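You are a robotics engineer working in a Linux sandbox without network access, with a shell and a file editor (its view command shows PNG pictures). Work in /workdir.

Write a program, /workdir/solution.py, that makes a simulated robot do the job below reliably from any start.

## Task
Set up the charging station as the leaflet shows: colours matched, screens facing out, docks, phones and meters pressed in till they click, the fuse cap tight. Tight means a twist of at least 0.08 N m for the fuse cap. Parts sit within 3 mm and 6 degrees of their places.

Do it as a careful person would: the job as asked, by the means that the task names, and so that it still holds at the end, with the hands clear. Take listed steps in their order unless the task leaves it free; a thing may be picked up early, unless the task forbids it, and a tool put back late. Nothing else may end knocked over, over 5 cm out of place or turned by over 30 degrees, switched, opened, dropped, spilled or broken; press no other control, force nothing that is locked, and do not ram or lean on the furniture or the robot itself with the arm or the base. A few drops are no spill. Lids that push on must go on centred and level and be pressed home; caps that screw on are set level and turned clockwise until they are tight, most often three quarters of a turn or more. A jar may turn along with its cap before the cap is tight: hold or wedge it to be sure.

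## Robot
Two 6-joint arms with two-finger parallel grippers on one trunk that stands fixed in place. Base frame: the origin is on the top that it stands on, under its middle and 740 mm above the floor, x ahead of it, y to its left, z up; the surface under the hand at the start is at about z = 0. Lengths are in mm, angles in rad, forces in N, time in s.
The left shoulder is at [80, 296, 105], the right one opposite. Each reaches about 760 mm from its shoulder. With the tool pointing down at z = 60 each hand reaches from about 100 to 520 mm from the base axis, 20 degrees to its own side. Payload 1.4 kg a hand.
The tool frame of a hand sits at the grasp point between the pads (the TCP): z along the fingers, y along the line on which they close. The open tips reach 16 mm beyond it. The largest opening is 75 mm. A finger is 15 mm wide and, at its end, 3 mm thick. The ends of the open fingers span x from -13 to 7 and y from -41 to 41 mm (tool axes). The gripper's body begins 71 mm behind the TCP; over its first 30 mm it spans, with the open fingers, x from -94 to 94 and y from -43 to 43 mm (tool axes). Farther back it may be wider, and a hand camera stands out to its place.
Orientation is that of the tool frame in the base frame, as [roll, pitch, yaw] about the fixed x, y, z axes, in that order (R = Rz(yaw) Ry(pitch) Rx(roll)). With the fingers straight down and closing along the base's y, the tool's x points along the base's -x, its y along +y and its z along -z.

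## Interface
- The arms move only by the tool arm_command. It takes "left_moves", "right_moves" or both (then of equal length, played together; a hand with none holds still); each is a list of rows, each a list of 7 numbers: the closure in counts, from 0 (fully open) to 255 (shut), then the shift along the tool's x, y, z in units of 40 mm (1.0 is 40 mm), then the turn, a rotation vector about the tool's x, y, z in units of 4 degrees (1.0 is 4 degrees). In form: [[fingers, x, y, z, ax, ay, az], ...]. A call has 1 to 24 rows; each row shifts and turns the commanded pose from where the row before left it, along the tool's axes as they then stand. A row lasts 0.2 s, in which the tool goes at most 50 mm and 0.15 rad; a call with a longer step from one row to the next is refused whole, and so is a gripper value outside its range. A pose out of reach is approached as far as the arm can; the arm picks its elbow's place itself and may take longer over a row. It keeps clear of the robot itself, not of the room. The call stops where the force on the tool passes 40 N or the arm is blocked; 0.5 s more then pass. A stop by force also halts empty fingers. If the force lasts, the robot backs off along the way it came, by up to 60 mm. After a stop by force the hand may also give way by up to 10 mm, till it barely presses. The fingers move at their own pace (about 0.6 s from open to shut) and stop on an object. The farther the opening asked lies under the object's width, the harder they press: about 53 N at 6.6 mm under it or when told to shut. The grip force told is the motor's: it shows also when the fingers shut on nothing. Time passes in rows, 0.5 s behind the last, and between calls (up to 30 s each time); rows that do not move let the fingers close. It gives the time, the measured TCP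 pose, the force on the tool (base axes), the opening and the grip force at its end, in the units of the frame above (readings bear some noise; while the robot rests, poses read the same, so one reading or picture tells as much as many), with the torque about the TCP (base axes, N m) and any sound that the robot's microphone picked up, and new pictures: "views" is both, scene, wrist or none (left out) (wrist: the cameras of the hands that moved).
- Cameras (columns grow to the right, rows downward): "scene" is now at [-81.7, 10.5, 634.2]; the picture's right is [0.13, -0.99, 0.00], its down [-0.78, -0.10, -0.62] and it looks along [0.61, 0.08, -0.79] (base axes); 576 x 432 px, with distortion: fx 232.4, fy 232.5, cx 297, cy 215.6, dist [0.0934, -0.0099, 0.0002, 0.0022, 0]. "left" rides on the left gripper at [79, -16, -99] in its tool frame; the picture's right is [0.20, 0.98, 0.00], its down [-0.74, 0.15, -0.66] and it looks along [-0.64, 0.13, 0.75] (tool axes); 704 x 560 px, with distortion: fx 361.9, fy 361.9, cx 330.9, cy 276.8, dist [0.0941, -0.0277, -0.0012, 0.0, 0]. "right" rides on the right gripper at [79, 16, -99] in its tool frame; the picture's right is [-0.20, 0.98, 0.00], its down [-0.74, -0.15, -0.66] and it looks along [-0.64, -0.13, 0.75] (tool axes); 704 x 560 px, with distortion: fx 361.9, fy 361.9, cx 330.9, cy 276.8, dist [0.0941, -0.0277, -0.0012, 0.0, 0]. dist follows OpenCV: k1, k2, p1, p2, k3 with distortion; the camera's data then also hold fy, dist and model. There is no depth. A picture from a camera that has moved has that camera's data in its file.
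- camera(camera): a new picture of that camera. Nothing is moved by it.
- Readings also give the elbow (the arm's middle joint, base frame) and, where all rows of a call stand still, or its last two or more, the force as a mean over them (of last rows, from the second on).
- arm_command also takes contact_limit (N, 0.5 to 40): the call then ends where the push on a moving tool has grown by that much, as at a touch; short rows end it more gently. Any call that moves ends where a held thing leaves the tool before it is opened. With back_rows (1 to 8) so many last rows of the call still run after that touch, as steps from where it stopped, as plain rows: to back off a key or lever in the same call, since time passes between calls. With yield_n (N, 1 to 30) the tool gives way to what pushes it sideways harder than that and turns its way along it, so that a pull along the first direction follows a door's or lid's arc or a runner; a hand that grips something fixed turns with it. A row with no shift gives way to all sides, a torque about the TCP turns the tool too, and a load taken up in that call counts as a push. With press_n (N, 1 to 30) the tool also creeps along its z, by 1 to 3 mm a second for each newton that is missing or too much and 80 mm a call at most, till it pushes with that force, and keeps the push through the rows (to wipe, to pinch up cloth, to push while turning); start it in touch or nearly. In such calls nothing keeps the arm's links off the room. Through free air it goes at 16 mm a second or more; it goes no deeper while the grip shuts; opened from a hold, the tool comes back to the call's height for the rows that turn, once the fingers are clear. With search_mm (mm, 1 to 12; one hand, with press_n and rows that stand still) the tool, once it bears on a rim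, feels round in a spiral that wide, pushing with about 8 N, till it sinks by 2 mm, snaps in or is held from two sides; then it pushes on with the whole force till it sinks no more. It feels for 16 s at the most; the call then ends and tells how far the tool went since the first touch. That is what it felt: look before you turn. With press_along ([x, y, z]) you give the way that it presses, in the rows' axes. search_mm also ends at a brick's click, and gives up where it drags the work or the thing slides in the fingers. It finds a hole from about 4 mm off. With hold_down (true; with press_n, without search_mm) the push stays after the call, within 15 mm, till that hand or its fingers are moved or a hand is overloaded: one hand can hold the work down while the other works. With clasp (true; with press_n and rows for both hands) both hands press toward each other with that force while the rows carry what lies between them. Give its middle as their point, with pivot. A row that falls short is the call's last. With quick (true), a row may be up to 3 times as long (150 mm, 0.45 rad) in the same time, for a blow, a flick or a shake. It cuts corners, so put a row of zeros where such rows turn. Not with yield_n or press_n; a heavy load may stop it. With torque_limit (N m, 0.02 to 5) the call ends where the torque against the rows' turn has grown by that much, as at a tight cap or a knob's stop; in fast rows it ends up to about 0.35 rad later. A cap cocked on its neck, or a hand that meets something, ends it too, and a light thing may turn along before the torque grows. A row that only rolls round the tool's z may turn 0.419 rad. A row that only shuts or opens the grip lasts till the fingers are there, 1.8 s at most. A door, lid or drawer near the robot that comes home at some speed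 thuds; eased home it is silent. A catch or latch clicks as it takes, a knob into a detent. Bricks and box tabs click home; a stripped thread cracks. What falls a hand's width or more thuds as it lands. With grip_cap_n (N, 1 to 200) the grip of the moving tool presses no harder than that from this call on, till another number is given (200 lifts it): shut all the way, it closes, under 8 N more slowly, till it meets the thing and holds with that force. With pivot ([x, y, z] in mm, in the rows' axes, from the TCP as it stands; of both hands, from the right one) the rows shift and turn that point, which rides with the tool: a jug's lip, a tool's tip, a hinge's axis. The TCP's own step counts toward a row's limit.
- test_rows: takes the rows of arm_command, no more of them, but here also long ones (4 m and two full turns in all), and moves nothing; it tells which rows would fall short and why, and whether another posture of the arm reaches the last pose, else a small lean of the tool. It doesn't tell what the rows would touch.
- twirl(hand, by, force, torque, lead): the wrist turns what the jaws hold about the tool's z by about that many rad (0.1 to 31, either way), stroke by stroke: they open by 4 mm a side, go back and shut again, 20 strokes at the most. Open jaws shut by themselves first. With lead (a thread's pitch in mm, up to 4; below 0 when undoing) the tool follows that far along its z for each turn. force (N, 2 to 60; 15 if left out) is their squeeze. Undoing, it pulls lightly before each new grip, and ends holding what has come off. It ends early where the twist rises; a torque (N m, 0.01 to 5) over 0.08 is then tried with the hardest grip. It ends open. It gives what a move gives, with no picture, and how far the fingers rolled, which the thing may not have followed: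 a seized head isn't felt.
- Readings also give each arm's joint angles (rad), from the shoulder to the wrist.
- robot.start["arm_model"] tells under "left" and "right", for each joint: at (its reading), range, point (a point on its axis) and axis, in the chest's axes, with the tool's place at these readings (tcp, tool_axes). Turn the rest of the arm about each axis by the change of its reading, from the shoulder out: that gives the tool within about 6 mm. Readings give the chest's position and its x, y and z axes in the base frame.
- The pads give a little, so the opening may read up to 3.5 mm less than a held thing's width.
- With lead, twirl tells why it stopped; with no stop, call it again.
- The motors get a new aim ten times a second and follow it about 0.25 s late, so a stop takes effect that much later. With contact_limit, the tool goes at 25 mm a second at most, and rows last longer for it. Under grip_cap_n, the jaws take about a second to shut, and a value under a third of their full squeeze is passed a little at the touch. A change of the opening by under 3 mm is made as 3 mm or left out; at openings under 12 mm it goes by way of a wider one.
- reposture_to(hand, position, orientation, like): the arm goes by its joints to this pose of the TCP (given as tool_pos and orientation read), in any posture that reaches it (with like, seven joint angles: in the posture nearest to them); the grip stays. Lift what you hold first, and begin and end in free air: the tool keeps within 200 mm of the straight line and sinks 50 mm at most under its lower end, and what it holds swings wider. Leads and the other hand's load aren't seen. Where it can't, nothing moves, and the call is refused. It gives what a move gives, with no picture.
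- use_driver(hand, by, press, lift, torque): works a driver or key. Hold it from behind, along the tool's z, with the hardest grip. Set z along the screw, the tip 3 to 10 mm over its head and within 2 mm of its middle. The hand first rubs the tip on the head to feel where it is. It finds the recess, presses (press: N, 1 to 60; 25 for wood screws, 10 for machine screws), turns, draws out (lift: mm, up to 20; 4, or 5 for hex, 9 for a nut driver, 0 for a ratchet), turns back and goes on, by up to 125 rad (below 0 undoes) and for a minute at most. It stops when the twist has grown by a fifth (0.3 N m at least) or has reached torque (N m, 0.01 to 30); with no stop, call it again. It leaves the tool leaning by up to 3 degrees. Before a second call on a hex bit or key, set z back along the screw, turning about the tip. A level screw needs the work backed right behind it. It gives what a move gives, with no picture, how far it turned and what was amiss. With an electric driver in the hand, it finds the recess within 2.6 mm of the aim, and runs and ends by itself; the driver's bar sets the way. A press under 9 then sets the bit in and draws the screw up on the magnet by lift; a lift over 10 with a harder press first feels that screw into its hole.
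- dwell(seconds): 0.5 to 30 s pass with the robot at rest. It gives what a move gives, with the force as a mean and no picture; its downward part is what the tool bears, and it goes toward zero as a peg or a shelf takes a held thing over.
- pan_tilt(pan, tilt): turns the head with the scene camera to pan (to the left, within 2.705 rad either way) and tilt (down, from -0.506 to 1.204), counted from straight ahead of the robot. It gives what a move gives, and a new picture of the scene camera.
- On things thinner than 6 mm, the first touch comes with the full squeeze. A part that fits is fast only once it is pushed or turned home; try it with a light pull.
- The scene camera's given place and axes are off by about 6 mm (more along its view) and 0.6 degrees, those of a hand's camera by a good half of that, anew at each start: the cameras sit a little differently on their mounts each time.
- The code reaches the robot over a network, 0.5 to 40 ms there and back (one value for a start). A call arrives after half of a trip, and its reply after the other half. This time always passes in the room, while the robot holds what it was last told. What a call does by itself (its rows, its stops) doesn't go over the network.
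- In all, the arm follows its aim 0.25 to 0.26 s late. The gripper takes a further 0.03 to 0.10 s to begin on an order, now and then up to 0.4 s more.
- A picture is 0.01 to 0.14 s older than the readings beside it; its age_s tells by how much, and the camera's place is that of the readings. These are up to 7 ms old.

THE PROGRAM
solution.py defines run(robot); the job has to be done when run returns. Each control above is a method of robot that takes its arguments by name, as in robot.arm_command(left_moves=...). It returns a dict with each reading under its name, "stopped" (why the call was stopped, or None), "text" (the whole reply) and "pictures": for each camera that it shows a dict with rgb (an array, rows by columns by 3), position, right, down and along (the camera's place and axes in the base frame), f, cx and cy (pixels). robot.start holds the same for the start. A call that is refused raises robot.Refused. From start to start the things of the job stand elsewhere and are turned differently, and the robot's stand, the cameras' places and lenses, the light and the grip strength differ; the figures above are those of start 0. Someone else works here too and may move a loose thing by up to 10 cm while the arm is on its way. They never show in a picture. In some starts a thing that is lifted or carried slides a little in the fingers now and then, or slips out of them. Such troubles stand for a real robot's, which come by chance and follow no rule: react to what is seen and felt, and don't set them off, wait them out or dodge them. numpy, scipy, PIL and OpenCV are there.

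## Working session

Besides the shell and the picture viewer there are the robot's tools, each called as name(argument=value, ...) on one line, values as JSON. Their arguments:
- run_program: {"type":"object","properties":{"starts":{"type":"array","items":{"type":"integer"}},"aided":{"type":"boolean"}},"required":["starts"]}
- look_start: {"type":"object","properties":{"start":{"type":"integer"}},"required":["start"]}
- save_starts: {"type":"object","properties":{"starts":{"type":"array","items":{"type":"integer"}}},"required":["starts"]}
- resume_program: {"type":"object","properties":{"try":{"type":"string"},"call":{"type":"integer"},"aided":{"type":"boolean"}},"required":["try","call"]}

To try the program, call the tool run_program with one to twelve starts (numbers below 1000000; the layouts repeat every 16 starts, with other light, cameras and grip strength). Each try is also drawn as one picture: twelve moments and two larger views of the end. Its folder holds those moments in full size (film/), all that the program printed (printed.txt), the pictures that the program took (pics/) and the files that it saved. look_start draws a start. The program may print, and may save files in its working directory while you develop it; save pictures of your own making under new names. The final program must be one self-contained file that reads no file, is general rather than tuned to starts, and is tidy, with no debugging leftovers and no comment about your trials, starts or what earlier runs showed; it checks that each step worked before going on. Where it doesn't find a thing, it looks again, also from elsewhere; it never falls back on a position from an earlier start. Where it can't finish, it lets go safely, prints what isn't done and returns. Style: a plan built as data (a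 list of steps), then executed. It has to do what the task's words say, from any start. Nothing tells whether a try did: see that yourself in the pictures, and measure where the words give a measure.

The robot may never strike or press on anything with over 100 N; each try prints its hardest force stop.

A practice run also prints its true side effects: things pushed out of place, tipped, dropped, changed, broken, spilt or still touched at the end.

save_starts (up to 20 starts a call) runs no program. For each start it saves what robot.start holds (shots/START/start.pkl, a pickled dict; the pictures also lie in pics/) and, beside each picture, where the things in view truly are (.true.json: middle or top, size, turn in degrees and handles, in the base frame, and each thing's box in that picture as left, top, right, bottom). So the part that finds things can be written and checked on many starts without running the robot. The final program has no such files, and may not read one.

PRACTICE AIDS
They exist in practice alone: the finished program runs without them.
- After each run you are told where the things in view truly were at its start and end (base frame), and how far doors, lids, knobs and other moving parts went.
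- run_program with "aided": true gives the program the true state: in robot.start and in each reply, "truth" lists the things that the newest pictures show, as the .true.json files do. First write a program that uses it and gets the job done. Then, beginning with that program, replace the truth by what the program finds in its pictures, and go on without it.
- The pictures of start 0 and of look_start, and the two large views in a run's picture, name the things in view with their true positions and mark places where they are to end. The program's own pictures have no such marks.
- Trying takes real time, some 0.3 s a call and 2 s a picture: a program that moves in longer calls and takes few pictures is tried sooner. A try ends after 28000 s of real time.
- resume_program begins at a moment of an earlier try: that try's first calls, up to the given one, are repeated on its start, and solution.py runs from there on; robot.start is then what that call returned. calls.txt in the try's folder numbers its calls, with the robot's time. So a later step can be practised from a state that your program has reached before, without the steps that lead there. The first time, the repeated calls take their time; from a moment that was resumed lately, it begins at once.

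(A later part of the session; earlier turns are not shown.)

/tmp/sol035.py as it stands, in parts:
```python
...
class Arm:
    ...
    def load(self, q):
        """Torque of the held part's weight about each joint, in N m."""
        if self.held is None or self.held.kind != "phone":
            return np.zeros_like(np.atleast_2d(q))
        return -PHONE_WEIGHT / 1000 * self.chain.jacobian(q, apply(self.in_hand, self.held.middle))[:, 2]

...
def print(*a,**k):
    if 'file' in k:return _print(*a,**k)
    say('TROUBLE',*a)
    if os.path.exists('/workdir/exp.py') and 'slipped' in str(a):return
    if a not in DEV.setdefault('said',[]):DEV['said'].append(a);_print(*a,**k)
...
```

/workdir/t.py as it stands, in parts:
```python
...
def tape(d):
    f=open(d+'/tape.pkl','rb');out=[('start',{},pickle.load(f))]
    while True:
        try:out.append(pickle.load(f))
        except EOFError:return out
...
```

View /workdir/v/a.png

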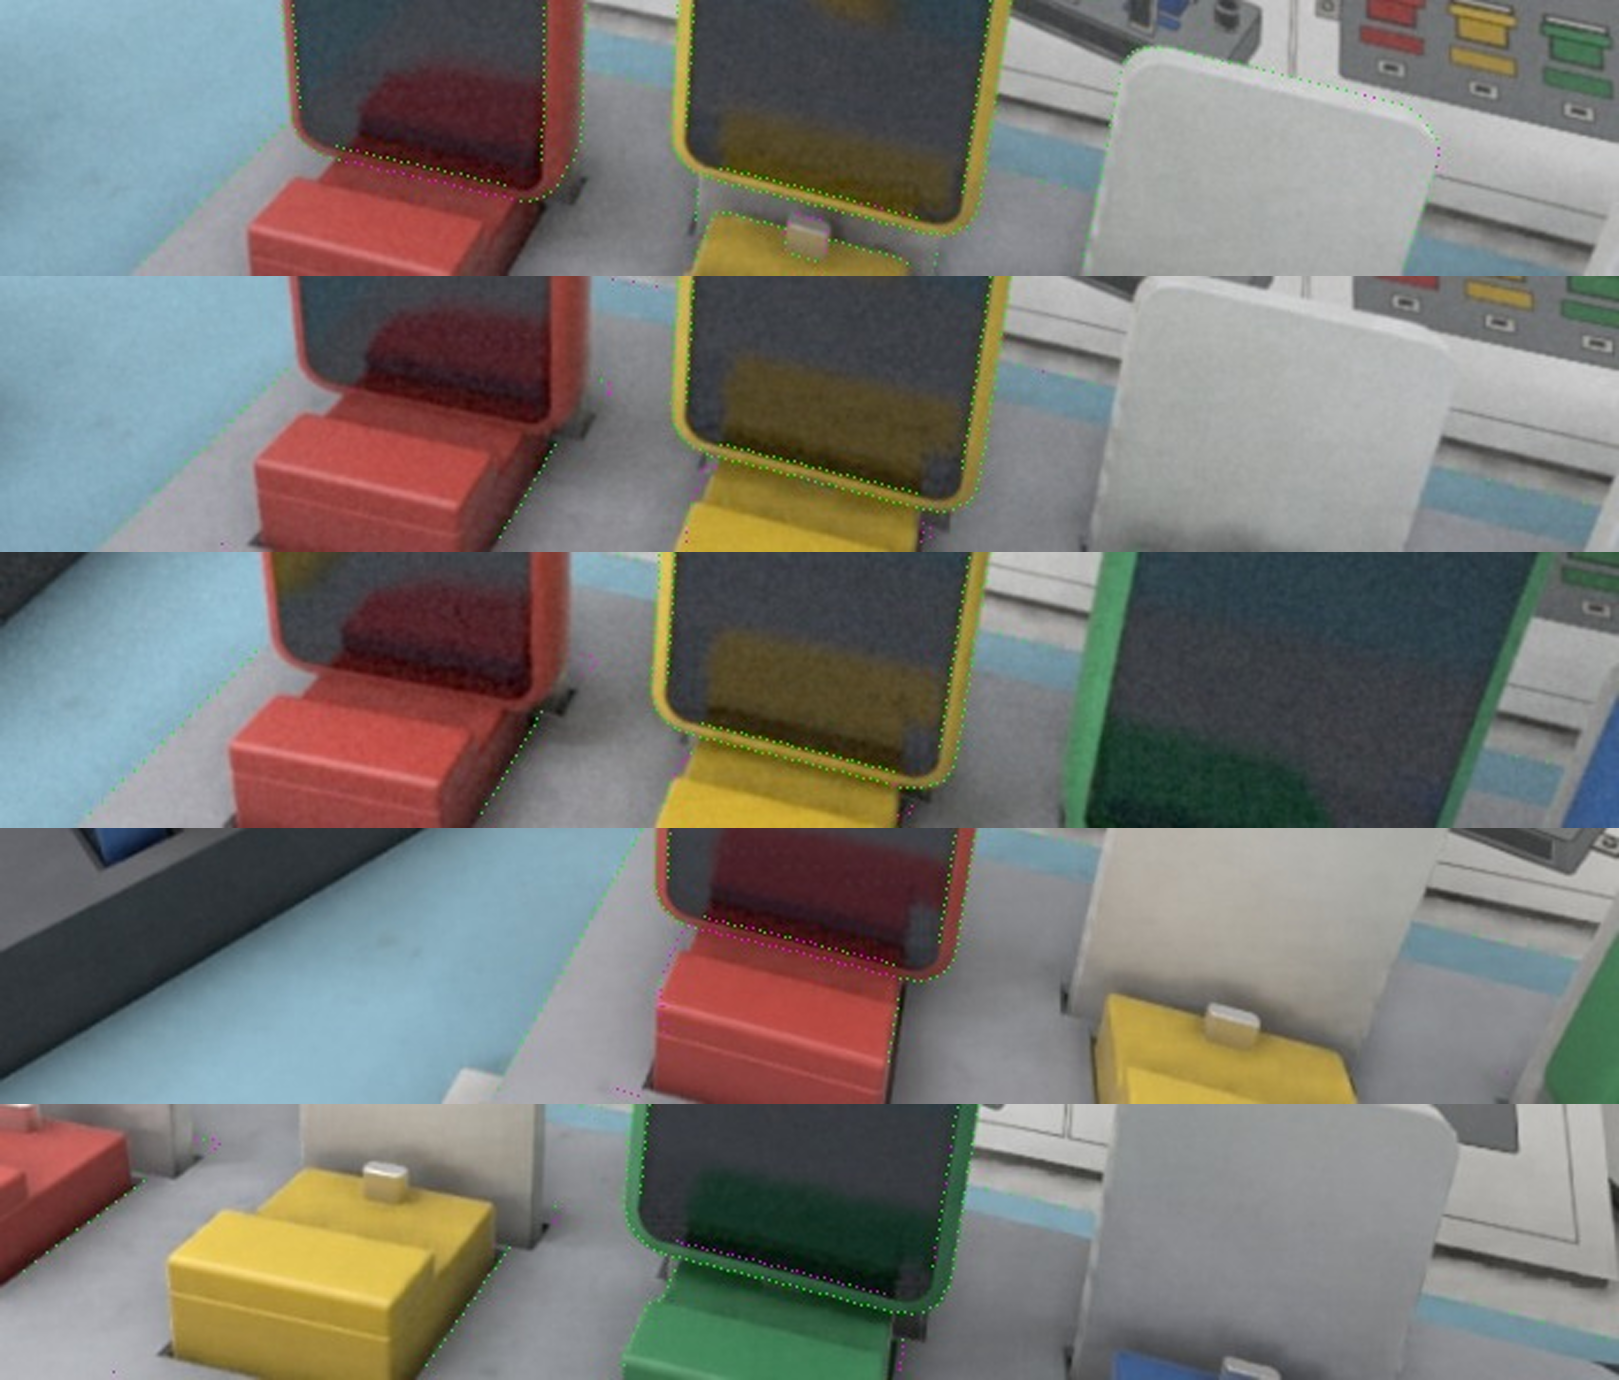

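```bash
cd /workdir && cat src/80_plan.py src/60_route.py
```

```text
# ---------------------------------------------------------------- the job

Step = collections.namedtuple("Step", "what action arguments needed", defaults=[True])


class Job(Handler):
    """The steps of the job."""

    def around_cap(self, tilt, headings, sink=0.0):
        """Tool poses that pinch the cap on its neck."""
        centre = apply(self.seats["cap"].T, HANDLING["cap"][0][0]) - sink * Z
        return np.array([pose(centre, tool_axes(heading, tilt)) @ pose(-PINCH) for heading in headings])

    def sweep(self):
        """The arm, tilt and headings of the best clockwise stroke round the cap."""
        headings, strokes = np.arange(150, -151, -10), []
        for arm, tilt in itertools.product(self.arms, (8, 16, 24, 32)):
            q, margin = arm.solve(self.around_cap(tilt, headings))
            fine = (margin > 0.08) & (self.room(arm).clearance(q, CAP_OPENING, without=[self.cap, self.fuse]) > 1)
            for first, count in itertools.product(range(len(headings)), range(3, 16)):
                part = slice(first, first + count)
                if first + count <= len(headings) and fine[part].all() and abs(np.diff(q[part], axis=0)).max() < 0.45:
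                    cost = tilt / 15 + abs(headings[part].mean()) / 40 + 3 * np.exp(-margin[part].min() / 0.12)
                    strokes.append((cost - 4 * np.log(count), arm, tilt, headings[part]))
        if not strokes:
            raise Trouble("no hand can turn the cap")
        return min(strokes, key=lambda stroke: stroke[0])[1:]

    def stroke(self, arm, tilt, headings, pace):
        """Turns the cap from the first of the headings on. Gives how many degrees it went, and whether it held."""
        arm.settle()
        arm.reach(self.around_cap(tilt, headings[:1])[0], 3)
        arm.set_fingers(0, grip_cap_n=CAP_SQUEEZE)
        start, gripped = arm.tool, abs(arm.opening + 1 - HANDLING["cap"][2]) < 3
        held = gripped and arm.follow(arm.solve(self.around_cap(tilt, headings, 3.5))[0], pace, torque_limit=CAP_TWIST)
        turned = np.degrees(-yaw_of(arm.tool @ inv(start)))
        arm.set_fingers(CAP_OPENING, grip_cap_n=200)
        if not gripped:
            raise Trouble("the fingers missed the fuse cap")
        back = [heading for heading in headings if heading > headings[0] - turned][::-1] or headings[:1]
        arm.follow(arm.solve(self.around_cap(tilt, back, -4))[0], look=True)
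        self.hand_view(arm)
        return turned, bool(held)

    def tighten(self):
        """Turns the cap clockwise, stroke by stroke, until it holds against two strokes running."""
        if not at_home(self.cap):
            raise Trouble("the fuse cap is not on the holder")
        arm, tilt, headings = self.sweep()
        start = self.around_cap(tilt, headings[:1], -4)[0]
        way = self.room(arm).way_out(start, CAP_OPENING, least=-1) or [shifted(start, 40 * Z)]
        self.travel(arm, arm.solve(way[-1])[0][0], CAP_OPENING, look=True)
        self.hand_view(arm)
        arm.follow(arm.line(start), 0.3, look=True)
        self.hand_view(arm)
        total, held = 0.0, False
        while total < 6 * 360:
            before, (turned, held) = held, self.stroke(arm, tilt, headings, 0.25 if held else 0.8)
            total += max(turned, 20)
            if before and held and turned < 20:
                return
        raise Trouble("the fuse cap did not get tight")

    def fetch(self, bay):
        """Brings a dock forward if it lies behind the station, where the back rests would bar the way to it."""
        dock = self.docks[bay]
        if dock.T is not None and dock not in self.missing:
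            x, y, _ = apply(inv(self.station.T), dock.T[:3, 3])
            if x > 60 and -230 < y < 200:
                self.advance([dock], self.seats["dock", bay], fewest=2)

    def recover(self):
        """Opens a hand that has lost its part. One that has no place for its part first lowers it till it touches."""
        for arm in self.arms:
            if arm.held:
                part, place, slipped, arm.held = arm.held, arm.tool @ arm.in_hand, arm.has_lost(), None
                if not slipped:
                    height = apply(place, part.corners)[:, 2].min()
                    arm.follow(arm.line(shifted(arm.tool, -height * Z)), 0.1, contact_limit=15)
                arm.set_fingers(min(arm.width + 12, WIDEST))
                self.lost(part, place)

    def lost(self, part, place):
        """Notes where a part that has left the hand is likely to be: in a seat right below, or else on the bench."""
        below = [seat for seat in self.free_seats(part) if norm((seat.T - place)[:2, 3]) < 30]
        if below:
            self.seat(part, min(self.turns(part, below[0]), key=lambda seat: norm(gap(seat.T, place)[3:])))
            self.unsure.add(part)
        elif part.kind in LOOSE:
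            self.suspect(part, np.r_[place[:2, 3], BENCH_TOP])

    def plan(self):
        """The stages in the leaflet's order, each a list of steps that may be taken in any order."""
        def far_first(kind):
            rack = self.racks[kind].T
            return sorted(BAYS, key=lambda bay: 0 if rack is None else -norm((self.seats[kind, bay].T - rack)[:3, 3]))

        def fill(what, parts, bay):
            return Step(what, self.install, (parts, self.seats[parts[0].kind, bay]))

        front_first = sorted(BAYS, key=lambda bay: self.phones[bay].seat.offset[0, 3])
        return [
            [Step(f"aiming the {arm.side} hand", self.calibrate, (arm,), needed=False) for arm in self.arms],
            [Step("the fuse", self.install, ([self.fuse], self.seats["fuse"]))],
            [Step("the fuse cap", self.install, ([self.cap], self.seats["cap"]))],
            [Step("tightening the fuse cap", self.tighten, ())],
            [Step(f"fetching the {bay} dock", self.fetch, (bay,), needed=False) for bay in BAYS],
            [fill(f"the {bay} bay's back rest", self.rests, bay) for bay in far_first("rest")],
            [fill(f"the {bay} dock", [self.docks[bay]], bay) for bay in BAYS],
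            [fill(f"the {bay} phone", [self.phones[bay]], bay) for bay in front_first],
            [fill(f"the {bay} bay's meter", self.meters, bay) for bay in far_first("meter")],
            [Step(f"clearing the {arm.side} hand", self.park, (arm,)) for arm in self.arms],
        ]

    def attempt(self, step):
        """Takes a step, and takes it again where something went wrong. Says whether it was done."""
        for _ in range(3):
            try:
                step.action(*step.arguments)
                return True
            except (Trouble, self.robot.Refused) as trouble:
                print(f"{step.what}: {trouble}")
                self.recover()
                if isinstance(trouble, Missing):
                    self.missing.add(trouble.part)
        return False

    def work_through(self, steps):
        """Takes the steps of a stage; those that fail get more turns after the others. Gives those that stay undone."""
        for _ in range(2):
            self.missing.clear()
            steps = [step for step in steps if not self.attempt(step) and step.needed]
        return steps


def run(robot):
    job = Job(robot)
    if not job.attempt(Step("surveying the bench", job.survey_bench, ())):
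        print("not done: everything")
        return
    undone = [step.what for stage in job.plan() for step in job.work_through(stage)]
    print("not done: " + ", ".join(undone) if undone else "done")


# ---------------------------------------------------------------- choosing grips

# For each kind of part: the points where it is pinched, the best tilt of the hand, and its width
# across y and across x where it may be gripped that way.
HANDLING = {
    "fuse": ([(0, 0, 30)], 25, 6.3, None), "cap": ([(0, 0, 17)], 20, 22, None),
    "rest": ([(0, 0, 68), (0, 0, 54), (0, 0, 42)], 24, 50, None), "dock": ([(-3, 0, 25), (5, 0, 24)], 32, 40, 28),
    "phone": ([(0, 0, 88), (0, 0, 100), (0, 0, 74)], 24, 58, None), "meter": ([(0, 0, 48)], 32, 24, None),
}
ROUND, LOOSE = ("fuse", "cap"), ("dock", "cap")
REGRIP, UNSEEN, TUMBLE = 2.0, 0.6, 66
BULGES = np.array([(87, 0, -108, 26), (-95, 0, -58, 2), (-89, 0, -68, 9)])


class Grip:
    """A way for one arm to hold a part: T is the tool's pose in the part's frame."""

    def __init__(self, arm, T, width, cost, play=11):
        self.arm, self.T, self.width, self.cost = arm, T, width, cost
        self.opening = min(width + play, WIDEST)


def grips_for(part, arm):
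    points, best, wide, deep = HANDLING[part.kind]
    headings = range(0, 360, 15) if part.kind in ROUND else range(0, 360, 90 if deep else 180)
    grips = []
    for heading, tilt, (k, point) in itertools.product(headings, range(0, 70, 4), enumerate(points)):
        T = pose(point, tool_axes(heading, tilt)) @ pose(-PINCH)
        width = deep if deep and heading % 180 else wide
        cost = ((tilt - best) / 25) ** 2 + (0.8 if deep else 0.1) * k + 0.3 * (width != wide)
        grips.append(Grip(arm, T, width, cost))
    return grips


def side_grips(part, arm, up, ahead, leans, offset, play=11):
    """Grips on a part that lies with its axis up on top. They lean toward its axis ahead, offset from its middle."""
    axis = np.cross(ahead, up)
    grips = []
    for lean, across in itertools.product(leans, (axis, -axis)):
        along = -rot(axis, -np.radians(lean)) @ up
        T = pose(part.middle + offset, np.c_[np.cross(across, along), across, along]) @ pose(-PINCH)
        cost = ((lean - np.mean(leans)) / 40) ** 2 + norm(offset) / 10
        grips.append(Grip(arm, T, np.ptp(part.corners @ axis), cost, play))
    return grips


def tumbling_grips(part, arm, up, ahead):
    return side_grips(part, arm, up, ahead, range(-15, 48, 3), 5 * up + 4 * ahead)


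def narrow_grips(part, arm, up):
    """Grips of all sorts, hardly opened, to get a part out of a tight spot."""
    return [grip for ahead in np.eye(3)[abs(up) < 0.5] for high, aside in itertools.product((5, 11), (-8, 0, 8))
            for grip in side_grips(part, arm, up, ahead, range(-40, 41, 8), high * up + aside * ahead, 7)]


def has_fallen(part):
    return lean_of(part.T) > np.pi / 4


def foot_in_sight(grip):
    """Whether the hand's camera sees the foot of a part that is held this way, and what lies just under it."""
    Q = apply(inv(grip.arm.mount) @ inv(grip.T), (0, 0, -8))
    return -Q[1] / Q[2] < 0.68


class Router:
    """Finds the grips, and places for a change of grip, by which a part gets from where it is into a seat."""

    def __init__(self, part, grips, goals, rooms, setbacks):
        self.part, self.grips, self.goals, self.rooms, self.setbacks = part, grips, goals, rooms, setbacks
        self.poses = np.array([grip.T for grip in grips])
        self.owned = {arm: np.array([grip.arm is arm for grip in grips]) for arm in rooms}

    def reach_costs(self, T, seat):
        """For each grip on the part at T: a cost that grows near the ends of reach and near poses that failed."""
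        cost, placed = np.full(len(self.grips), np.inf), T @ self.poses
        lowest = (placed[:, 2, :3] @ BULGES[:, :3].T + placed[:, 2, 3:] - BULGES[:, 3]).min(1)
        for arm, own in self.owned.items():
            these = own & (lowest > MAT + 4)
            if not these.any():
                continue
            tools, raised = placed[these], placed[these]
            raised[:, 2, 3] += seat.depth + 15
            q, margin = arm.solve(np.r_[tools, raised])
            crook, margin = np.reshape([arm.chain.crook(q), margin], (2, 2, -1)).min(1)
            least = 0.04 if seat.base or seat is self.part.seat else 0.08
            strain = np.exp(-margin.clip(0) / 0.12) + 2 * np.exp((STRAIGHT + 0.05 - crook) / 0.1)
            cost[these] = np.where(margin > least, strain, np.inf)
            for failed in self.setbacks[arm]:
                off = tools - failed
                apart = norm(off[:, :3, 3]) / 40 + norm(off[:, :3, :3].reshape(-1, 9)) / 0.7
                cost[these] += 3 * np.exp(-apart ** 2)
        return cost

    def crowding(self, T, seat, usable):
        """For each usable grip on the part at T: a cost for what is near the hand, blinds it or limits its push."""
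        cost = np.full(len(self.grips), np.inf)
        for arm, opening in {(grip.arm, grip.opening) for grip in self.grips}:
            these = usable & np.array([grip.arm is arm and grip.opening == opening for grip in self.grips])
            if these.any():
                room, tools = self.rooms[arm], T @ self.poses[these]
                q = arm.solve(tools)[0]
                clear = room.clearance(q, opening, without=[self.part])
                sight = np.c_[np.linspace(arm.mount[:3, 3], 16 * Z, 13)[2:-2], np.zeros(9)]
                blind = room.distance(tools, sight, [self.part], 1.0) < 0
                weak = room.push_lacking(q, T[:3, 3], opening - 11) if seat.clicks else 0
                cost[these] = np.where(clear > 1.0, 1.5 * np.exp(-clear / 4) + 1.5 * blind + 0.12 * weak, np.inf)
        if seat.base and seat is not self.part.seat:
            cost += [(seat.base.kind == "rack") + (0 if foot_in_sight(grip) else 2.5) for grip in self.grips]
        return cost

    def open_to(self, T, seat, grip):
        """Whether the hand gets to and from the part at T, both empty and loaded."""
        room = self.rooms[grip.arm].with_thing(self.part, T)
        depth = max(seat.depth, MAT - apply(T, self.part.corners)[:, 2].min())
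        return bool(room.way_out(T @ grip.T, grip.opening)
                    and room.way_out(T @ grip.T, grip.width, (self.part, inv(grip.T)), depth + 5))

    def route(self, stages, hops):
        """The cost and the legs (grip, seat) of the cheapest way into one of the goal seats."""
        seats = [self.part.seat, *self.goals, *stages]
        poses = [self.part.T] + [seat.T for seat in seats[1:]]
        costs = np.array([self.reach_costs(T, seat) + UNSEEN for T, seat in zip(poses, seats)])
        own = np.array([grip.cost for grip in self.grips])
        looked, opened = set(), set()
        for _ in range(900):
            cost, legs = self.cheapest(costs, own, len(self.goals), hops)
            if not np.isfinite(cost):
                break
            visits = [(at, g) for g, *ends in legs for at in ends]
            fresh = [at for at, _ in visits if at not in looked]
            if fresh:
                at = fresh[0]
                costs[at] += self.crowding(poses[at], seats[at], np.isfinite(costs[at])) - UNSEEN
                looked.add(at)
                continue
            for at, g in visits:
                if (at, g) not in opened and not self.open_to(poses[at], seats[at], self.grips[g]):
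                    costs[at, g] = np.inf
                    break
                opened.add((at, g))
            else:
                return cost + REGRIP * (hops - 1), [(self.grips[g], seats[end]) for g, _, end in legs]
        return np.inf, []

    @staticmethod
    def cheapest(costs, own, goals, hops):
        """The cost and the legs (grip, from, to) of the cheapest way from place 0 to one of the places 1 to goals."""
        so_far, history = np.r_[0, np.full(len(costs) - 1, np.inf)], []
        for _ in range(hops):
            picks = so_far[:, None] + costs + own
            puts = picks.min(0) + costs
            history.append((picks.argmin(0), puts.argmin(1)))
            so_far = puts.min(1)
            at, best = 1 + so_far[1:1 + goals].argmin(), so_far[1:1 + goals].min()
            so_far[:1 + goals] = np.inf
        legs = []
        for origins, grips in history[::-1]:
            legs.insert(0, (grips[at], origins[grips[at]], at))
            at = legs[0][1]
        return best, legs
```

```bash
cd /workdir && cat src/40_chain.py src/45_arm.py; grep -n "ROUTE\|STEP" runs/036_start154/log.txt | grep -i phone | cut -c1-200; grep -c "out of reach" runs/03[3-6]_*/log.txt | grep -v ":0"
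```

```text
# ---------------------------------------------------------------- kinematics

JOINTS = [0, 1, 3, 4, 5, 6]
STRAIGHT = 0.3  # an elbow that is bent less than this does not move smoothly


class Chain:
    """The six joints of one arm. Every method takes a stack of joint angles or poses."""

    def __init__(self, start, side):
        model = start["arm_model"][side]
        axes, origin = np.array(start["chest axes"]), np.array(start["chest position"])
        self.home, self.range = np.array(model["at"])[JOINTS], np.array(model["range"])[JOINTS]
        self.points = np.array(model["point"])[JOINTS] @ axes + origin
        self.axes = unit(np.array(model["axis"])[JOINTS] @ axes)
        self.tool = pose(np.array(model["tcp"]) @ axes + origin,
                         Rotation.from_matrix((np.array(model["tool_axes"]) @ axes).T).as_matrix())
        p, a = self.points, self.axes
        wrist = p[5] + a[5] * ((p[4] - p[5]) @ a[5])
        self.wrist, self.roll_axis = apply(inv(self.tool), wrist), a[5] @ self.tool[:3, :3]
        self.bearing = np.arctan2(-a[1, 0], a[1, 1])
        self.links = [self.in_plane(v, self.bearing) for v in np.diff([*p[:4], wrist], axis=0)]
        self.bend_axis = self.in_plane(a[4], self.bearing)
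        self.handed = np.sign(np.cross(a[1], a[5]) @ a[4])

    @staticmethod
    def in_plane(v, bearing):
        return v[..., 0] * np.cos(bearing) + v[..., 1] * np.sin(bearing) - 1j * v[..., 2]

    def forward(self, q):
        """The tool's poses, and a point on each joint's axis with that axis."""
        q = np.atleast_2d(q)
        R, shift, points, axes = np.eye(3)[None], np.zeros((1, 3)), [], []
        for p, a, angle in zip(self.points, self.axes, (q - self.home).T):
            at = R @ p + shift
            R = R @ rot(a, angle)
            shift = at - R @ p
            points.append(R @ p + shift)
            axes.append(R @ a)
        T = np.tile(np.eye(4), (len(q), 1, 1))
        T[:, :3, :3], T[:, :3, 3] = R, shift
        return T @ self.tool, np.stack(points, 1), np.stack(axes, 1)

    def jacobian(self, q, at=(0, 0, 0)):
        """Shift of a point of the tool and turn of the tool, in base axes, for each joint."""
        T, points, axes = self.forward(q)
        lever = (T[:, :3, :3] @ np.asarray(at, float) + T[:, :3, 3])[:, None] - points
        return np.concatenate([np.cross(axes, lever), axes], 2).transpose(0, 2, 1)

    def own_weight(self, q):
        """Torque of the arm's weight about each joint, in N m."""
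        T, p, axes = self.forward(q)
        on_tool = [T[:, :3, :3] @ v + T[:, :3, 3] for v in (self.wrist, self.wrist * (1, 1, 0.55))]
        masses = zip((1.3, 1.0, 0.45, 0.4, 0.7), [(p[:, 1] + p[:, 2]) / 2, (p[:, 2] + p[:, 3]) / 2, p[:, 4], *on_tool])
        return sum((np.cross(centre[:, None] - p, -9.81e-3 * kg * Z) * axes).sum(2) * (np.arange(6) <= k + 1)
                   for k, (kg, centre) in enumerate(masses))

    def inverse(self, T):
        """Joint angles, elbow up, and by how much they stay within their ranges (below 0: out of reach)."""
        T = np.reshape(T, (-1, 4, 4))
        R, a = T[:, :3, :3], self.axes
        shoulder, upper, fore, hand = self.links
        wrist = T[:, :3, 3] + R @ self.wrist - self.points[0]
        bearing = np.arctan2(wrist[:, 1], wrist[:, 0])
        across = np.stack([-np.sin(bearing), np.cos(bearing), 0 * bearing], 1)
        pitch = np.angle(self.in_plane(self.handed * np.cross(across, R @ self.roll_axis), bearing) / self.bend_axis)
        span = self.in_plane(wrist, bearing) - hand * np.exp(1j * pitch) - shoulder
        cosine = (abs(span) ** 2 - abs(upper) ** 2 - abs(fore) ** 2) / (2 * abs(upper * fore))
        crook = np.arccos(np.clip(cosine, -1, 1))
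        elbow = crook - np.angle(fore / upper)
        lift = np.angle(span / (upper + fore * np.exp(1j * elbow)))
        swing = bearing - self.bearing
        rest = (rot(Z, swing) @ rot(a[1], pitch)).transpose(0, 2, 1) @ R @ self.tool[:3, :3].T
        v = rest @ a[5]
        bend = np.arctan2(v @ np.cross(a[4], a[5]), v @ a[5])
        v = rot(a[4], -bend) @ rest @ a[4]
        roll = np.arctan2(v @ np.cross(a[5], a[4]), v @ a[4])
        q = self.home + np.stack([swing * a[0, 2], lift, elbow, pitch - lift - elbow, bend, roll], 1)
        q = self.range.mean(1) + wrap(q - self.range.mean(1))
        return q, np.minimum(self.margin(q), 0.4 * (crook - STRAIGHT) + np.minimum(1 - abs(cosine), 0))

    def margin(self, q):
        return np.minimum(q - self.range[:, 0], self.range[:, 1] - q).min(-1)

    def crook(self, q):
        """How far the elbow is bent."""
        return q[..., 2] - self.home[2] + np.angle(self.links[2] / self.links[1])

    def limited(self, q):
        """Joint angles within their ranges, with the arm drawn in where the elbow would be all but straight."""
        q = q + np.maximum(STRAIGHT - 0.07 - self.crook(q), 0)[..., None] * (0, -0.5, 1, -0.5, 0, 0)
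        return np.clip(q, self.range[:, 0] + 0.004, self.range[:, 1] - 0.004)


def tool_axes(yaw, tilt):
    """Fingers down, heading along yaw and tipped forward by tilt (both in degrees)."""
    return rot(Z, np.radians(yaw)) @ rot(Y, -np.radians(tilt)) @ DOWN


# ---------------------------------------------------------------- moving an arm

# Per joint: N m per rad; the lag by friction in rad, unloaded and per N m; the bend in rad per N m; the play in rad.
STIFFNESS = np.array([78, 78, 78, 10, 10, 10.0])
FRICTION = np.array([[6, 3.6, 3.6, 9.9, 10.5, 10.5], [0, 1.95, 1.95, 3.5, 5, 0]]) / 1000
SAG = np.array([0, 1, 5, 10, 5, 5]) / 1000
BACKLASH = np.array([3.3, 0.8, 0.4, 1.1, 2.4, 2.1]) / 1000
SHOULDER, WRIST = np.array([[0, 1, 0, 0, 0, 0], [0, 0, 0, 1, 1, 0]])
WIDEST = 75.0
PINCH, FINGERTIP = np.array([(-1.0, 0.0, 6.0), (-6.0, 0.0, 15.0)])
PHONE_WEIGHT = 1.3


class Trouble(Exception):
    """Something did not go as planned."""


class Missing(Trouble):
    """A part is nowhere to be seen."""

    def __init__(self, part):
        super().__init__(f"the {part.name} was not found")
        self.part = part


class Arm:
    """One arm. q is what its motors read and told what they were told; errors turn q into the true angles."""

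    def __init__(self, robot, side):
        self.robot, self.side, self.chain = robot, side, Chain(robot.start, side)
        self.errors = np.array([np.zeros(6), SAG, BACKLASH, np.zeros(6)])
        self.slack, self.closure, self.clicked = np.zeros(6), 0.0, False
        self.held = self.in_hand = self.hold_doubt = self.width = None
        self.read(robot.start)
        self.told = self.q.copy()
        self.gains = View(robot.start["pictures"][side]).gains
        self.nominal_mount = inv(self.chain.forward(self.q)[0][0]) @ View(robot.start["pictures"][side]).T
        self.mount, self.mount_support = self.nominal_mount, 0.5
        y, heading = (380, 15) if side == "left" else (-320, 0)
        self.parked = self.solve(pose((220, y, 280), tool_axes(heading, 45)))[0][0]

    def read(self, reply):
        self.reply = reply
        value = lambda name: np.array(reply[f"{self.side}_{name}"], float)
        q = value("joint angles")[JOINTS]
        told = pose(value("tool_pos"), Rotation.from_euler("xyz", value("orientation")).as_matrix())
        T, noise = self.chain.forward(q)[0][0], np.repeat([0.12, 0.0006], 3)
        J = self.chain.jacobian(q)[0] / noise[:, None]
        miss = (gap(T, told).reshape(2, 3) @ T[:3, :3].T).ravel() / noise
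        self.q = q + np.linalg.solve(J.T @ J + np.eye(6) / 0.0006 ** 2, J.T @ miss)
        self.opening = float(value("finger_gap"))

    def load(self, q):
        """Torque of the held part's weight about each joint, in N m."""
        if self.held is None or self.held.kind != "phone":
            return np.zeros_like(np.atleast_2d(q))
        return -PHONE_WEIGHT / 1000 * self.chain.jacobian(q, apply(self.in_hand, self.held.middle))[:, 2]

    def droop(self, q):
        """How far the joints give way to the weight that the motors do not make up for."""
        return (self.load(q) + 0.03 * self.chain.own_weight(q)) / STIFFNESS

    def friction(self, q):
        return FRICTION[0] + FRICTION[1] * abs(self.chain.own_weight(q) + self.load(q))

    @property
    def aim(self):
        """Where the motors would come to rest without friction."""
        return self.told + self.droop(self.told)[0]

    def error_terms(self, q, slack):
        """What each kind of error (offset, sag, backlash, local rest) is multiplied with."""
        q = np.atleast_2d(q)
        return np.stack([np.ones_like(q), self.chain.own_weight(q) + self.load(q), -slack + 0 * q, np.ones_like(q)], 1)

    def true_angles(self, q, slack):
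        return q + (self.error_terms(q, slack) * self.errors).sum(1)

    def motor_angles(self, true, slack=0.0):
        return true - (self.error_terms(true, slack) * self.errors).sum(1)

    @property
    def angles(self):
        return self.true_angles(self.q, self.slack)[0]

    @property
    def tool(self):
        return self.chain.forward(self.angles)[0][0]

    @property
    def foot(self):
        """The point that pushes, in the tool frame."""
        return self.in_hand[:3, 3] if self.held else PINCH

    def blinds(self):
        """What hides things from the hand's camera, as (shape, pose in the hand, margin)."""
        hand = [(finger_shape(round(self.opening)) + PALM, np.eye(4), 1.5)]
        return hand + [(self.held.shape, self.in_hand, 1.5)] if self.held else hand

    def solve(self, T):
        """True joint angles for tool poses, and how far their motors stay from the ends of their ranges."""
        true, margin = self.chain.inverse(T)
        return true, np.minimum(margin + 0.02, self.chain.margin(true - self.errors[0]))

    def send(self, aims, opening=None, look=False, **options):
        """Plays one row for each of the aims. Gives why the arm was stopped, if it was."""
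        aims = np.asarray(aims)
        if opening is not None:
            self.closure = float(np.clip(255 * (1 - opening / WIDEST), 0, 255))
        told = self.chain.limited(aims - self.droop(aims))
        for first in range(0, len(aims), 24):
            part = slice(first, first + 24)
            poses = self.chain.forward(np.r_[[self.told], told[part]])[0]
            rows = [[self.closure, *(gap(A, B) / np.repeat([40, np.radians(4)], 3)).tolist()]
                    for A, B in zip(poses, poses[1:])]
            views = "wrist" if look and part.stop >= len(aims) else "none"
            before = self.q
            self.take(self.robot.arm_command(**{self.side + "_moves": rows}, views=views, **options))
            stopped = self.reply["stopped"] or ("out of reach" if "out of reach" in self.reply["text"] else None)
            self.track_slack(before, [] if stopped else aims[part])
            self.told = self.q.copy() if stopped else told[part][-1]
            if self.has_lost():
                raise Trouble(f"the {self.held.name} slipped out of the hand")
            if stopped:
                return stopped
        return None

    def has_lost(self):
        return self.held is not None and self.opening < self.width - 3.5

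    def track_slack(self, start, aims):
        """Notes on which side of its backlash each joint lies, from how far it has gone since it last turned round."""
        at, way, lag = start, np.zeros(6), self.friction(self.q)[0]
        for aim in aims:
            dragged = np.clip(at, aim - lag, aim + lag)
            back = (dragged - at) * way < 0
            self.slack = np.clip(self.slack + back * (at - start) / BACKLASH, -1, 1)
            start, way, at = np.where(back, at, start), np.where(dragged == at, way, dragged - at), dragged
        self.slack = np.clip(self.slack + (self.q - start) / np.maximum(BACKLASH, 0.0015), -1, 1)

    def take(self, reply):
        self.read(reply)
        heard = " ".join(line for line in reply["text"].lower().splitlines() if line.startswith("heard"))
        for sound in re.findall("snap|click|pop", heard):
            self.clicked = sound != "pop"

    def rows(self, path, pace=1.0):
        """Aims along a path of aims, at a share of full speed, starting and ending gently."""
        path = np.asarray(path)
        pieces = np.maximum(np.ceil(abs(np.diff(path, axis=0)).max(1) / 0.03).astype(int), 1)
        path = np.concatenate([np.linspace(a, b, n, endpoint=False) for a, b, n in zip(path, path[1:], pieces)]
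                              + [path[-1:]])
        T = self.chain.forward(path)[0]
        turn = Rotation.from_matrix(T[:-1, :3, :3].transpose(0, 2, 1) @ T[1:, :3, :3]).magnitude()
        shift, swing = norm(np.diff(T[:, :3, 3], axis=0)), abs(np.diff(path, axis=0)).max(1)
        cost = np.r_[0, np.cumsum(np.max([shift / 45, turn / 0.135, swing / 0.2], 0) + 1e-9)]
        for count in itertools.count(1):
            rising, falling = 0.4 * np.arange(1, count + 1), 0.12 * 2.2 ** np.arange(count)[::-1].clip(0, 9)
            speeds = np.minimum(pace, np.minimum(rising, falling))
            if speeds.sum() >= cost[-1]:
                marks = np.cumsum(speeds) / speeds.sum() * cost[-1]
                return np.stack([np.interp(marks, cost, column) for column in path.T], 1)

    def lead(self, path):
        """Aims for true joint angles: each motor that has to move leads by what friction takes."""
        way, trail, aims = np.zeros(6), self.angles, []
        for true, motor, lag in zip(path, self.motor_angles(path), self.friction(path)):
            moves = abs(true - trail) > 0.0012
            way, trail = np.where(moves, np.sign(true - trail), way), np.where(moves, true, trail)
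            aims.append(np.where(way, motor + way * (lag + self.errors[2]), self.q))
        return np.array(aims)

    def play(self, aims, rest=1, **options):
        """Sends aims, splitting steps that are too long."""
        T = self.chain.forward(np.r_[[self.aim], aims])[0]
        steps = [gap(A, B) for A, B in zip(T, T[1:])]
        counts = [int(max(norm(d[:3]) / 47, norm(d[3:]) / 0.14)) + 1 for d in steps]
        aims = np.concatenate([np.linspace(a, b, n + 1)[1:] for a, b, n in zip([self.aim, *aims], aims, counts)])
        return self.send(np.r_[aims, np.tile(aims[-1], (rest, 1))], **options)

    def follow(self, path, pace=1.0, **options):
        """Moves through true joint angles."""
        return self.play(self.lead(self.rows(np.r_[[self.angles], np.reshape(path, (-1, 6))], 0.85 * pace)), **options)

    def line(self, goal):
        """Joint angles along the tool's straight way to a pose. At a joint's end it leans, but keeps its way."""
        here = self.tool
        count = int(max(norm(gap(here, goal)[:3]) / 12, norm(gap(here, goal)[3:]) / 0.1)) + 1
        T = np.array([between(here, goal, (k + 1) / count) for k in range(count)])
        q, margin = self.solve(T)
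        for _ in range(3 * (margin.min() < 0)):
            q = np.clip(q, *(self.chain.range + self.errors[0][:, None] + (0.01, -0.01)).T)
            miss = (T - self.chain.forward(q)[0])[:, :3] @ np.r_[self.foot, 1]
            q[:, :3] += (np.linalg.pinv(self.chain.jacobian(q, self.foot)[:, :3, :3], 0.1) @ miss[..., None])[..., 0]
        return q

    def comes_free(self, goal, pace, within):
        """Goes straight to a pose. Says whether the hand got at least half way there, and was not held back."""
        far = norm(gap(self.tool, goal)[:3])
        stopped = self.follow(self.line(goal), pace)
        return stopped == "out of reach" or norm(gap(self.tool, goal)[:3]) < max(far / 2, within)

    def reach(self, goal, within=1.5):
        """Goes slowly to a nearby pose, and once more if the pinch is not there."""
        for _ in range(2):
            if self.follow(self.line(goal), 0.2) or norm(apply(goal, PINCH) - apply(self.tool, PINCH)) < within:
                break

    def sight(self, point):
        """The turns of the shoulder and of two wrist joints that bring the foot to a point."""
        J = self.chain.jacobian(self.angles, self.foot)[0, :3] * (SHOULDER + WRIST)
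        return np.linalg.pinv(J) @ (point - apply(self.tool, self.foot))

    def steer(self, point):
        """Turns the wrist until the shoulder alone can lower the foot on to a point."""
        for _ in range(6):
            turn = self.sight(point) * WRIST
            way = np.sign(turn) * (abs(turn) > 0.003)
            if not way.any():
                return
            lag = np.clip((self.aim - self.q) * way, *np.outer((1, 1.6), self.friction(self.q)))
            self.send([self.q + way * (abs(turn) + lag + BACKLASH * (1 - way * self.slack))] * 2)

    def lower(self, point, beyond, **options):
        """Lowers the foot by the shoulder alone, while friction holds the other joints."""
        turn, lag = self.sight(point - beyond * Z), self.friction(self.q)[0]
        return self.play([self.q + (share * turn + lag) * SHOULDER for share in (0.3, 0.55, 0.8, 1)], **options)

    def press(self, true, pushes, **options):
        """Aims at joint angles and so far beyond them that the foot gives each of the pushes in turn.

        A push is a force in N and a twist about the vertical in N m.
        """
        J, lag = self.chain.jacobian(true, self.foot)[0], self.friction(true)
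        torques = np.reshape(pushes, (-1, 4)) @ np.r_[J[:3] / 1000, J[5:]]
        bends = (1 / STIFFNESS + self.errors[1]) * torques + np.tanh(torques / (2 * lag * STIFFNESS)) * lag
        return self.play(self.motor_angles(true) + bends, **options)

    def set_fingers(self, opening, **options):
        return self.send([self.aim], opening, **options)

    def settle(self):
        """Aims the motors where they stand. That ends any push, and the drift that the rows gather."""
        told = self.chain.limited(self.q - self.droop(self.q)[0])
        T = self.chain.forward(told)[0][0]
        try:
            self.take(self.robot.reposture_to(hand=self.side, position=T[:3, 3].tolist(),
                                              orientation=Rotation.from_matrix(T[:3, :3]).as_euler("xyz").tolist(),
                                              like=np.insert(told, 2, 0).tolist()))
            self.told = told
        except self.robot.Refused:
            self.play([self.q])
650: 696.1 #390 STEP the green phone
651: 696.1 #390 ROUTE green phone [287.48 301.8    8.4 ] -8 [('left', 't40 z88 w58', array([457.08, -45.14]))]
674: 713.5 #401 STEP the red phone
675: 713.5 #401 ROUTE red phone [339.26 294.07   7.93] -7 [('left', 't28 z100 w58', array([456.89, 110.68]))]
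743: 751.6 #424 STEP the blue phone
747: 751.6 #424 STEP the yellow phone
748: 751.6 #424 ROUTE yellow phone [442.24 279.93   7.68] -8 [('left', 't32 z100 w58', array([456.76,  32.67]))]
1021: 883.9 #519 ROUTE yellow phone [442.48 279.83   7.05] -8 [('left', 't32 z100 w58', array([456.51,  32.82]))]
1044: 901.4 #531 ROUTE yellow phone [441.85 280.08   7.17] -8 [('left', 't32 z100 w58', array([456.51,  32.81]))]
1116: 940.8 #553 STEP the green phone
1117: 940.8 #553 ROUTE green phone [286.96 301.13   8.09] -8 [('left', 't12 z100 w58', array([338.57, 293.93])), ('left', 't40 z88 w58', array([456.88, -45.49]))]
1168: 974.2 #574 ROUTE green phone [339.05 294.46   7.9 ] -8 [('left', 't40 z88 w58', array([456.9 , -45.61]))]
1239:1009.8 #594 STEP the blue phone
1240:1009.8 #594 ROUTE blue phone [389.3  286.34   7.45] -8 [('left', 't60 z88 w58', array([ 456.76, -123.74]))]
runs/034_start100/log.txt:2
runs/036_start154/log.txt:1
```

```bash
cd /workdir && grep -n "out of reach" runs/034_start100/log.txt | cut -c1-200; python - <<'E'
import pickle,numpy as np
for d in ('036_start154','034_start100'):
    f=open('runs/%s/tape.pkl'%d,'rb');st=pickle.load(f);n=0
    print(st['arm_model']['left']['range'])
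    while True:
        try:name,k,r=pickle.load(f)
        except EOFError:break
        n+=1
        if 'out of reach' in r['text']:
            print(n,name,[l for l in r['text'].splitlines() if 'reach' in l or 'joint' in l or 'tool_pos' in l])
E
sed -n 1,200p src/55_room.py
```

```text
494: 586.8 #313     move l 0.3 err [-2.57  0.44  9.9 ] dq [-12. -14. -33.  49.   2. -14.] lag [ 0.  1.  2. -0. -0.  0.] out of reach
495: 587.5 #314     move l 0.13 err [-1.3   1.43 18.25] dq [-11. -26. -61.  83.   2.  -9.] lag [ 0.  1.  2. -0. -0.  0.] out of reach
[[-2.58309, 3.01942], [-1.53589, 2.05949], [0.0, 0.0], [0.03491, 3.05433], [-1.53589, 1.53589], [0.03491, 3.10669], [-2.05949, 2.05949]]
396 arm_command ['left_tool_pos: [272.2, 303.7, 115.6]', 'left_joint angles: [-0.101, -0.785, 0.0, 2.473, 0.724, 1.412, -0.201]', "left hand out of reach, approached as far as the arm can: row 6 (row 6: the arm would meet the robot's body; short by 3.0 mm and 0.0 rad)", 'right_tool_pos: [216.1, -320.7, 278.5]', 'right_joint angles: [-0.276, -0.717, 0.0, 1.74, 1.368, 1.381, -0.201]', "left joints allow a turn about the tool's z of: [2.094, 0.0]"]
[[-2.58309, 3.01942], [-1.53589, 2.05949], [0.0, 0.0], [0.03491, 3.05433], [-1.53589, 1.53589], [0.03491, 3.10669], [-2.05949, 2.05949]]
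313 arm_command ['left_tool_pos: [155.5, 350.6, 54.0]', 'left_joint angles: [-0.77, -0.445, 0.0, 2.461, 1.239, 1.62, 1.045]', "left hand out of reach, approached as far as the arm can: row 7 (row 7: the arm would meet the robot's body; short by 4.0 mm and 0.0 rad)", 'right_tool_pos: [218.8, -317.0, 276.6]', 'right_joint angles: [-0.251, -0.693, 0.0, 1.731, 1.382, 1.367, -0.255]', "left joints allow a turn about the tool's z of: [1.047, 0.0]"]
314 arm_command ['left_tool_pos: [156.7, 351.5, 52.4]', 'left_joint angles: [-0.766, -0.445, 0.0, 2.466, 1.227, 1.62, 1.049]', "left hand out of reach, approached as far as the arm can: row 1 (row 1: the arm would meet the robot's body; short by 5.0 mm and 0.0 rad)", 'right_tool_pos: [218.4, -317.0, 276.6]', 'right_joint angles: [-0.251, -0.693, 0.0, 1.731, 1.382, 1.367, -0.255]', "left joints allow a turn about the tool's z of: [1.047, 0.0]"]


# ---------------------------------------------------------------- things, seats and free space

FREE, BENCH_TOP = 14.0, 1.2
FACES = [np.eye(3), *(rot(axis, way * np.pi / 2) for axis in (Y, X) for way in (-1, 1)), rot(Y, np.pi)]


def block(x, y, z, T=np.eye(4)):
    """A box between the given bounds, as the pose of its middle and its half sizes."""
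    low, high = np.array([x, y, z], float).T
    return T @ pose((low + high) / 2), (high - low) / 2


def depth_in(P, T, half):
    """How far points lie outside a box (below 0: inside)."""
    d = abs((P - T[:3, 3].astype(P.dtype)) @ T[:3, :3].astype(P.dtype)) - half.astype(P.dtype)
    out = np.maximum(d, 0)
    within = np.minimum(np.maximum(np.maximum(d[..., 0], d[..., 1]), d[..., 2]), 0)
    return np.sqrt(np.einsum("...k,...k", out, out)) + within


def skin(T, half, spacing, radius=0.0):
    """Balls (x, y, z, radius) over the surface of a box."""
    grid = np.array(list(itertools.product(*[np.linspace(-1, 1, int(2 * h / spacing) + 2) for h in half])))
    P = apply(T, grid[abs(grid).max(1) == 1] * half)
    return np.c_[P, np.full(len(P), radius)]


@functools.lru_cache
def hand_balls(side, opening):
    """Groups of balls that cover a hand: each finger, the body and the camera."""
    finger = []
    for z in np.arange(16, -60, -4.5):
        far = np.interp(-z, (-16, 10, 25, 37, 45, 52, 58), (-7, -25, -39, -52, -67, -84, -95))
        thick, spare = np.interp(-z, (-16, 10, 48, 60), (3, 7.5, 19, 21)), np.interp(-z, (0, 60), (0, 2))
        finger += [(x, thick + opening / 2, z, spare) for x in np.linspace(far, 7, int((7 - far) / 7) + 2)]
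        finger += [(far, y + opening / 2, z, spare) for y in np.arange(0, thick - 1, 5)] + [(7, opening / 2, z, 0)]
    body = skin(*block((-89, 3), (-38, 38), (-100, -68)), 13, 9)
    camera = np.array([87, -16 if side == "left" else 16, -108, 26.0])
    stalk = np.linspace((-20, 0, -130, 15), camera - (0, 0, 0, 11), 7)
    motor = [(-44, 0, z, 42) for z in (-115, -140, -166)]
    return [np.array(finger), np.array(finger) * (1, -1, 1, 1), body, np.r_[[camera], stalk, motor]]


@functools.lru_cache
def guard_balls(side, opening):
    """The balls round a hand that the robot itself keeps off the arm's own foot and upper arm."""
    finger = [(0, 2, 10, 17), (0, 2, -15, 17), (0, 10, -50, 24), (-40, 10, -50, 24), (-85, 10, -55, 24)]
    body = [(87, -16 if side == "left" else 16, -103, 29), (35, 0, -116, 20), (-44, 0, -140, 26)]
    return np.array([(x, s * (y + opening / 2), z, r) for x, y, z, r in finger for s in (-1, 1)]
                    + [(x, y, -84, 14) for x in (-80, -44, -8) for y in (-30, 30)] + body)


def off_line(P, a, b):
    """How far points lie from the stretch between a and b."""
    share = np.clip(((P - a) * (b - a)).sum(-1) / norm(b - a) ** 2, 0, 1)
    return norm(P - a - share[..., None] * (b - a))


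class Thing:
    """Anything on the bench.

    T is its pose (None while unknown), seat what it stands in, trail where it was picked up and hunches the poses
    that pictures have hinted at.
    """

    def __init__(self, name, kind, shape):
        self.name, self.kind, self.shape = name, kind, shape
        self.T = self.seat = None
        self.trail, self.hunches = [], []
        self.blocks = [block(*np.c_[solid.points.min(0), solid.points.max(0)]) for solid in shape.solids]
        if kind == "leaflet":
            self.blocks = [block((-3, 60), (-218, 218), (0, 306), pose(R=rot(Y, np.radians(31.8))))]
        self.corners = np.concatenate([solid.points for solid in shape.solids])
        self.middle = (self.corners.min(0) + self.corners.max(0)) / 2
        self.radius = norm(self.corners - self.middle).max()
        self.balls = np.concatenate([skin(T, half, self.radius / 8 + 2) for T, half in self.blocks])
        self.roughness = spread(0.1, 0.06) if kind == "station" else spread(0.3, np.degrees(0.3 / self.radius))


class Seat:
    """A place for a part on a base thing (None: the bench).

    The hand sets the part in by depth; let go, it sinks by drop. The way in is narrow from the height mouth down.
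    A part is to end in its home.
    """

    def __init__(self, base, offset, depth=0.0, play=spread((1.5, 1.5, 0.5), (1, 1, 3)), home=False, clicks=False,
                 drop=0.0, mouth=None):
        self.base, self.offset, self.depth, self.play = base, offset, depth, play
        self.home, self.clicks, self.drop, self.mouth = home, clicks, drop, mouth or depth

    @property
    def T(self):
        return self.base.T @ self.offset if self.base else self.offset

    def but(self, **changes):
        other = copy.copy(self)
        vars(other).update(changes)
        return other

    def turned(self, yaw):
        return self.but(offset=self.offset @ pose(R=rot(Z, yaw)))

    def loosely(self):
        """The same place for a part that is not pressed home."""
        short = 2.0 * self.clicks
        return self.but(offset=shifted(self.offset, short * Z), depth=self.depth - short, mouth=self.mouth - short,
                        home=False, clicks=False)

    def same(self, other):
        return other is not None and other.base is self.base and norm(other.offset[:2, 3] - self.offset[:2, 3]) < 1


def at_home(part):
    return part.seat is not None and part.seat.home


def face_of(T):
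    """Of the ways that a part can lie, the one nearest to a pose."""
    return max(FACES, key=lambda face: face[2] @ T[2, :3])


def resting(part, R, spot, yaw):
    """The pose of a part that is turned by R and then by yaw, and touches the ground at a spot."""
    R = rot(Z, yaw) @ R
    return pose(spot - np.r_[R[:2] @ part.middle, (part.corners @ R[2]).min()], R)


class Room:
    """What an arm has to keep off. The fixed parts are given from the station, which stands among them."""

    AROUND_STATION = [block((-900, 900), (-900, 900), (-200, -STATION_TOP + MAT)),
                      block((330, 500), (-900, 900), (-50, 900)), block((-900, 500), (-800, -630), (-50, 900)),
                      block((-250, 330), (520, 900), (-50, 70)), block((130, 330), (500, 900), (-50, 230)),
                      block((5, 35), (-218, 182), (-40, -26))]
    AROUND_ROBOT = [block((-130, 55), (-50, 50), (0, 700)), block((10, 105), (255, 345), (0, 140)),
                    block((10, 105), (-345, -255), (0, 140))]

    def __init__(self, arm, other_hand, things, survey):
        self.arm, station = arm, things[0]
        self.blocks = [(None, station.T @ T, half) for T, half in self.AROUND_STATION]
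        self.blocks += [(None, T, half) for T, half in self.AROUND_ROBOT]
        self.blocks.append((None, *block((-100, 115), (-70, 70), (-215, 20), other_hand)))
        for thing in things:
            if thing.T is not None:
                grow = np.clip(1.5 * survey.sway(thing, station) - 3, 0, 20) * np.array([1, 1, 0.2])
                self.blocks += [(thing, thing.T @ T, half + grow) for T, half in thing.blocks]

    def with_thing(self, thing, T):
        """The same room with one thing elsewhere."""
        room = copy.copy(self)
        room.blocks = [b for b in self.blocks if b[0] is not thing] + [(thing, T @ B, half) for B, half in thing.blocks]
        return room

    def distance(self, T, balls, without=(), limit=40.0, floor=True):
        """How far a group of balls, at each of the poses T, stays from everything (up to a limit)."""
        out = np.full(len(T), limit)
        middle = (balls[:, :3].min(0) + balls[:, :3].max(0)) / 2
        centres, size = T[:, :3, :3] @ middle + T[:, :3, 3], (norm(balls[:, :3] - middle) + balls[:, 3]).max()
        P = (balls[:, :3] @ T[:, :3, :3].transpose(0, 2, 1) + T[:, None, :3, 3]).astype(np.float32)
        for thing, place, half in self.blocks[not floor:]:
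            if thing is None or thing not in without:
                near = depth_in(centres, place, half) < size + out
                if near.any():
                    out[near] = np.minimum(out[near], (depth_in(P[near], place, half) - balls[:, 3]).min(1))
        return out

    def off_itself(self, q, opening):
        """How far the hand stays from where the robot would halt it for its own arm's sake."""
        T, joints, _ = self.arm.chain.forward(self.arm.motor_angles(q))
        balls, foot = guard_balls(self.arm.side, round(opening)), joints[0, 0] * (1, 1, 0)
        P = balls[:, :3] @ T[:, :3, :3].transpose(0, 2, 1) + T[:, None, :3, 3]
        off = np.minimum(off_line(P, foot, foot + 82 * Z) - 66, off_line(P, joints[:, [1]], joints[:, [2]]) - 38)
        return (off - balls[:, 3]).min(1)

    def push_lacking(self, q, point, opening):
        """By how many N a push down on a point falls short, because its aim comes too near the arm itself."""
        _, joints, axes = self.arm.chain.forward(q)
        give = np.cross(point - joints, axes)[..., 2] / 1000 * (1 / STIFFNESS + SAG)
        halted = [self.off_itself(q + force * give, opening) < 0 for force in range(10, 35, 4)]
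        return 4 * np.logical_or.accumulate(halted).sum(0)

    def clearance(self, q, opening, load=None, without=()):
        """How far the arm stays from everything. load: a part and its pose in the hand."""
        T, joints, _ = self.arm.chain.forward(q)
        without = (*without, load[0]) if load else without
        out = np.min([self.distance(T, balls, without) for balls in hand_balls(self.arm.side, round(opening))], 0)
        links = np.stack([joints[:, 2], (joints[:, 2] + joints[:, 3]) / 2, joints[:, 3], joints[:, 4]], 1)
        out = np.minimum(out, np.min([depth_in(links, place, half) for _, place, half in self.blocks], (0, 2)) - 42)
        out = np.minimum(out, self.off_itself(q, opening))
        return np.minimum(out, self.distance(T @ load[1], load[0].balls, without)) if load else out

    def way_out(self, T, opening, load=None, rise=0.0, least=1.0):
        """Tool poses that lead from T, first straight up by rise, into free air; None where there are none."""
        start = shifted(T, rise * Z)
        if rise:
            q, margin = self.arm.solve([shifted(T, h * Z) for h in np.linspace(0, rise, 4)])
            if margin.min() < 0.01 or self.clearance(q, opening, without=load[:1] if load else ()).min() < least:
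```

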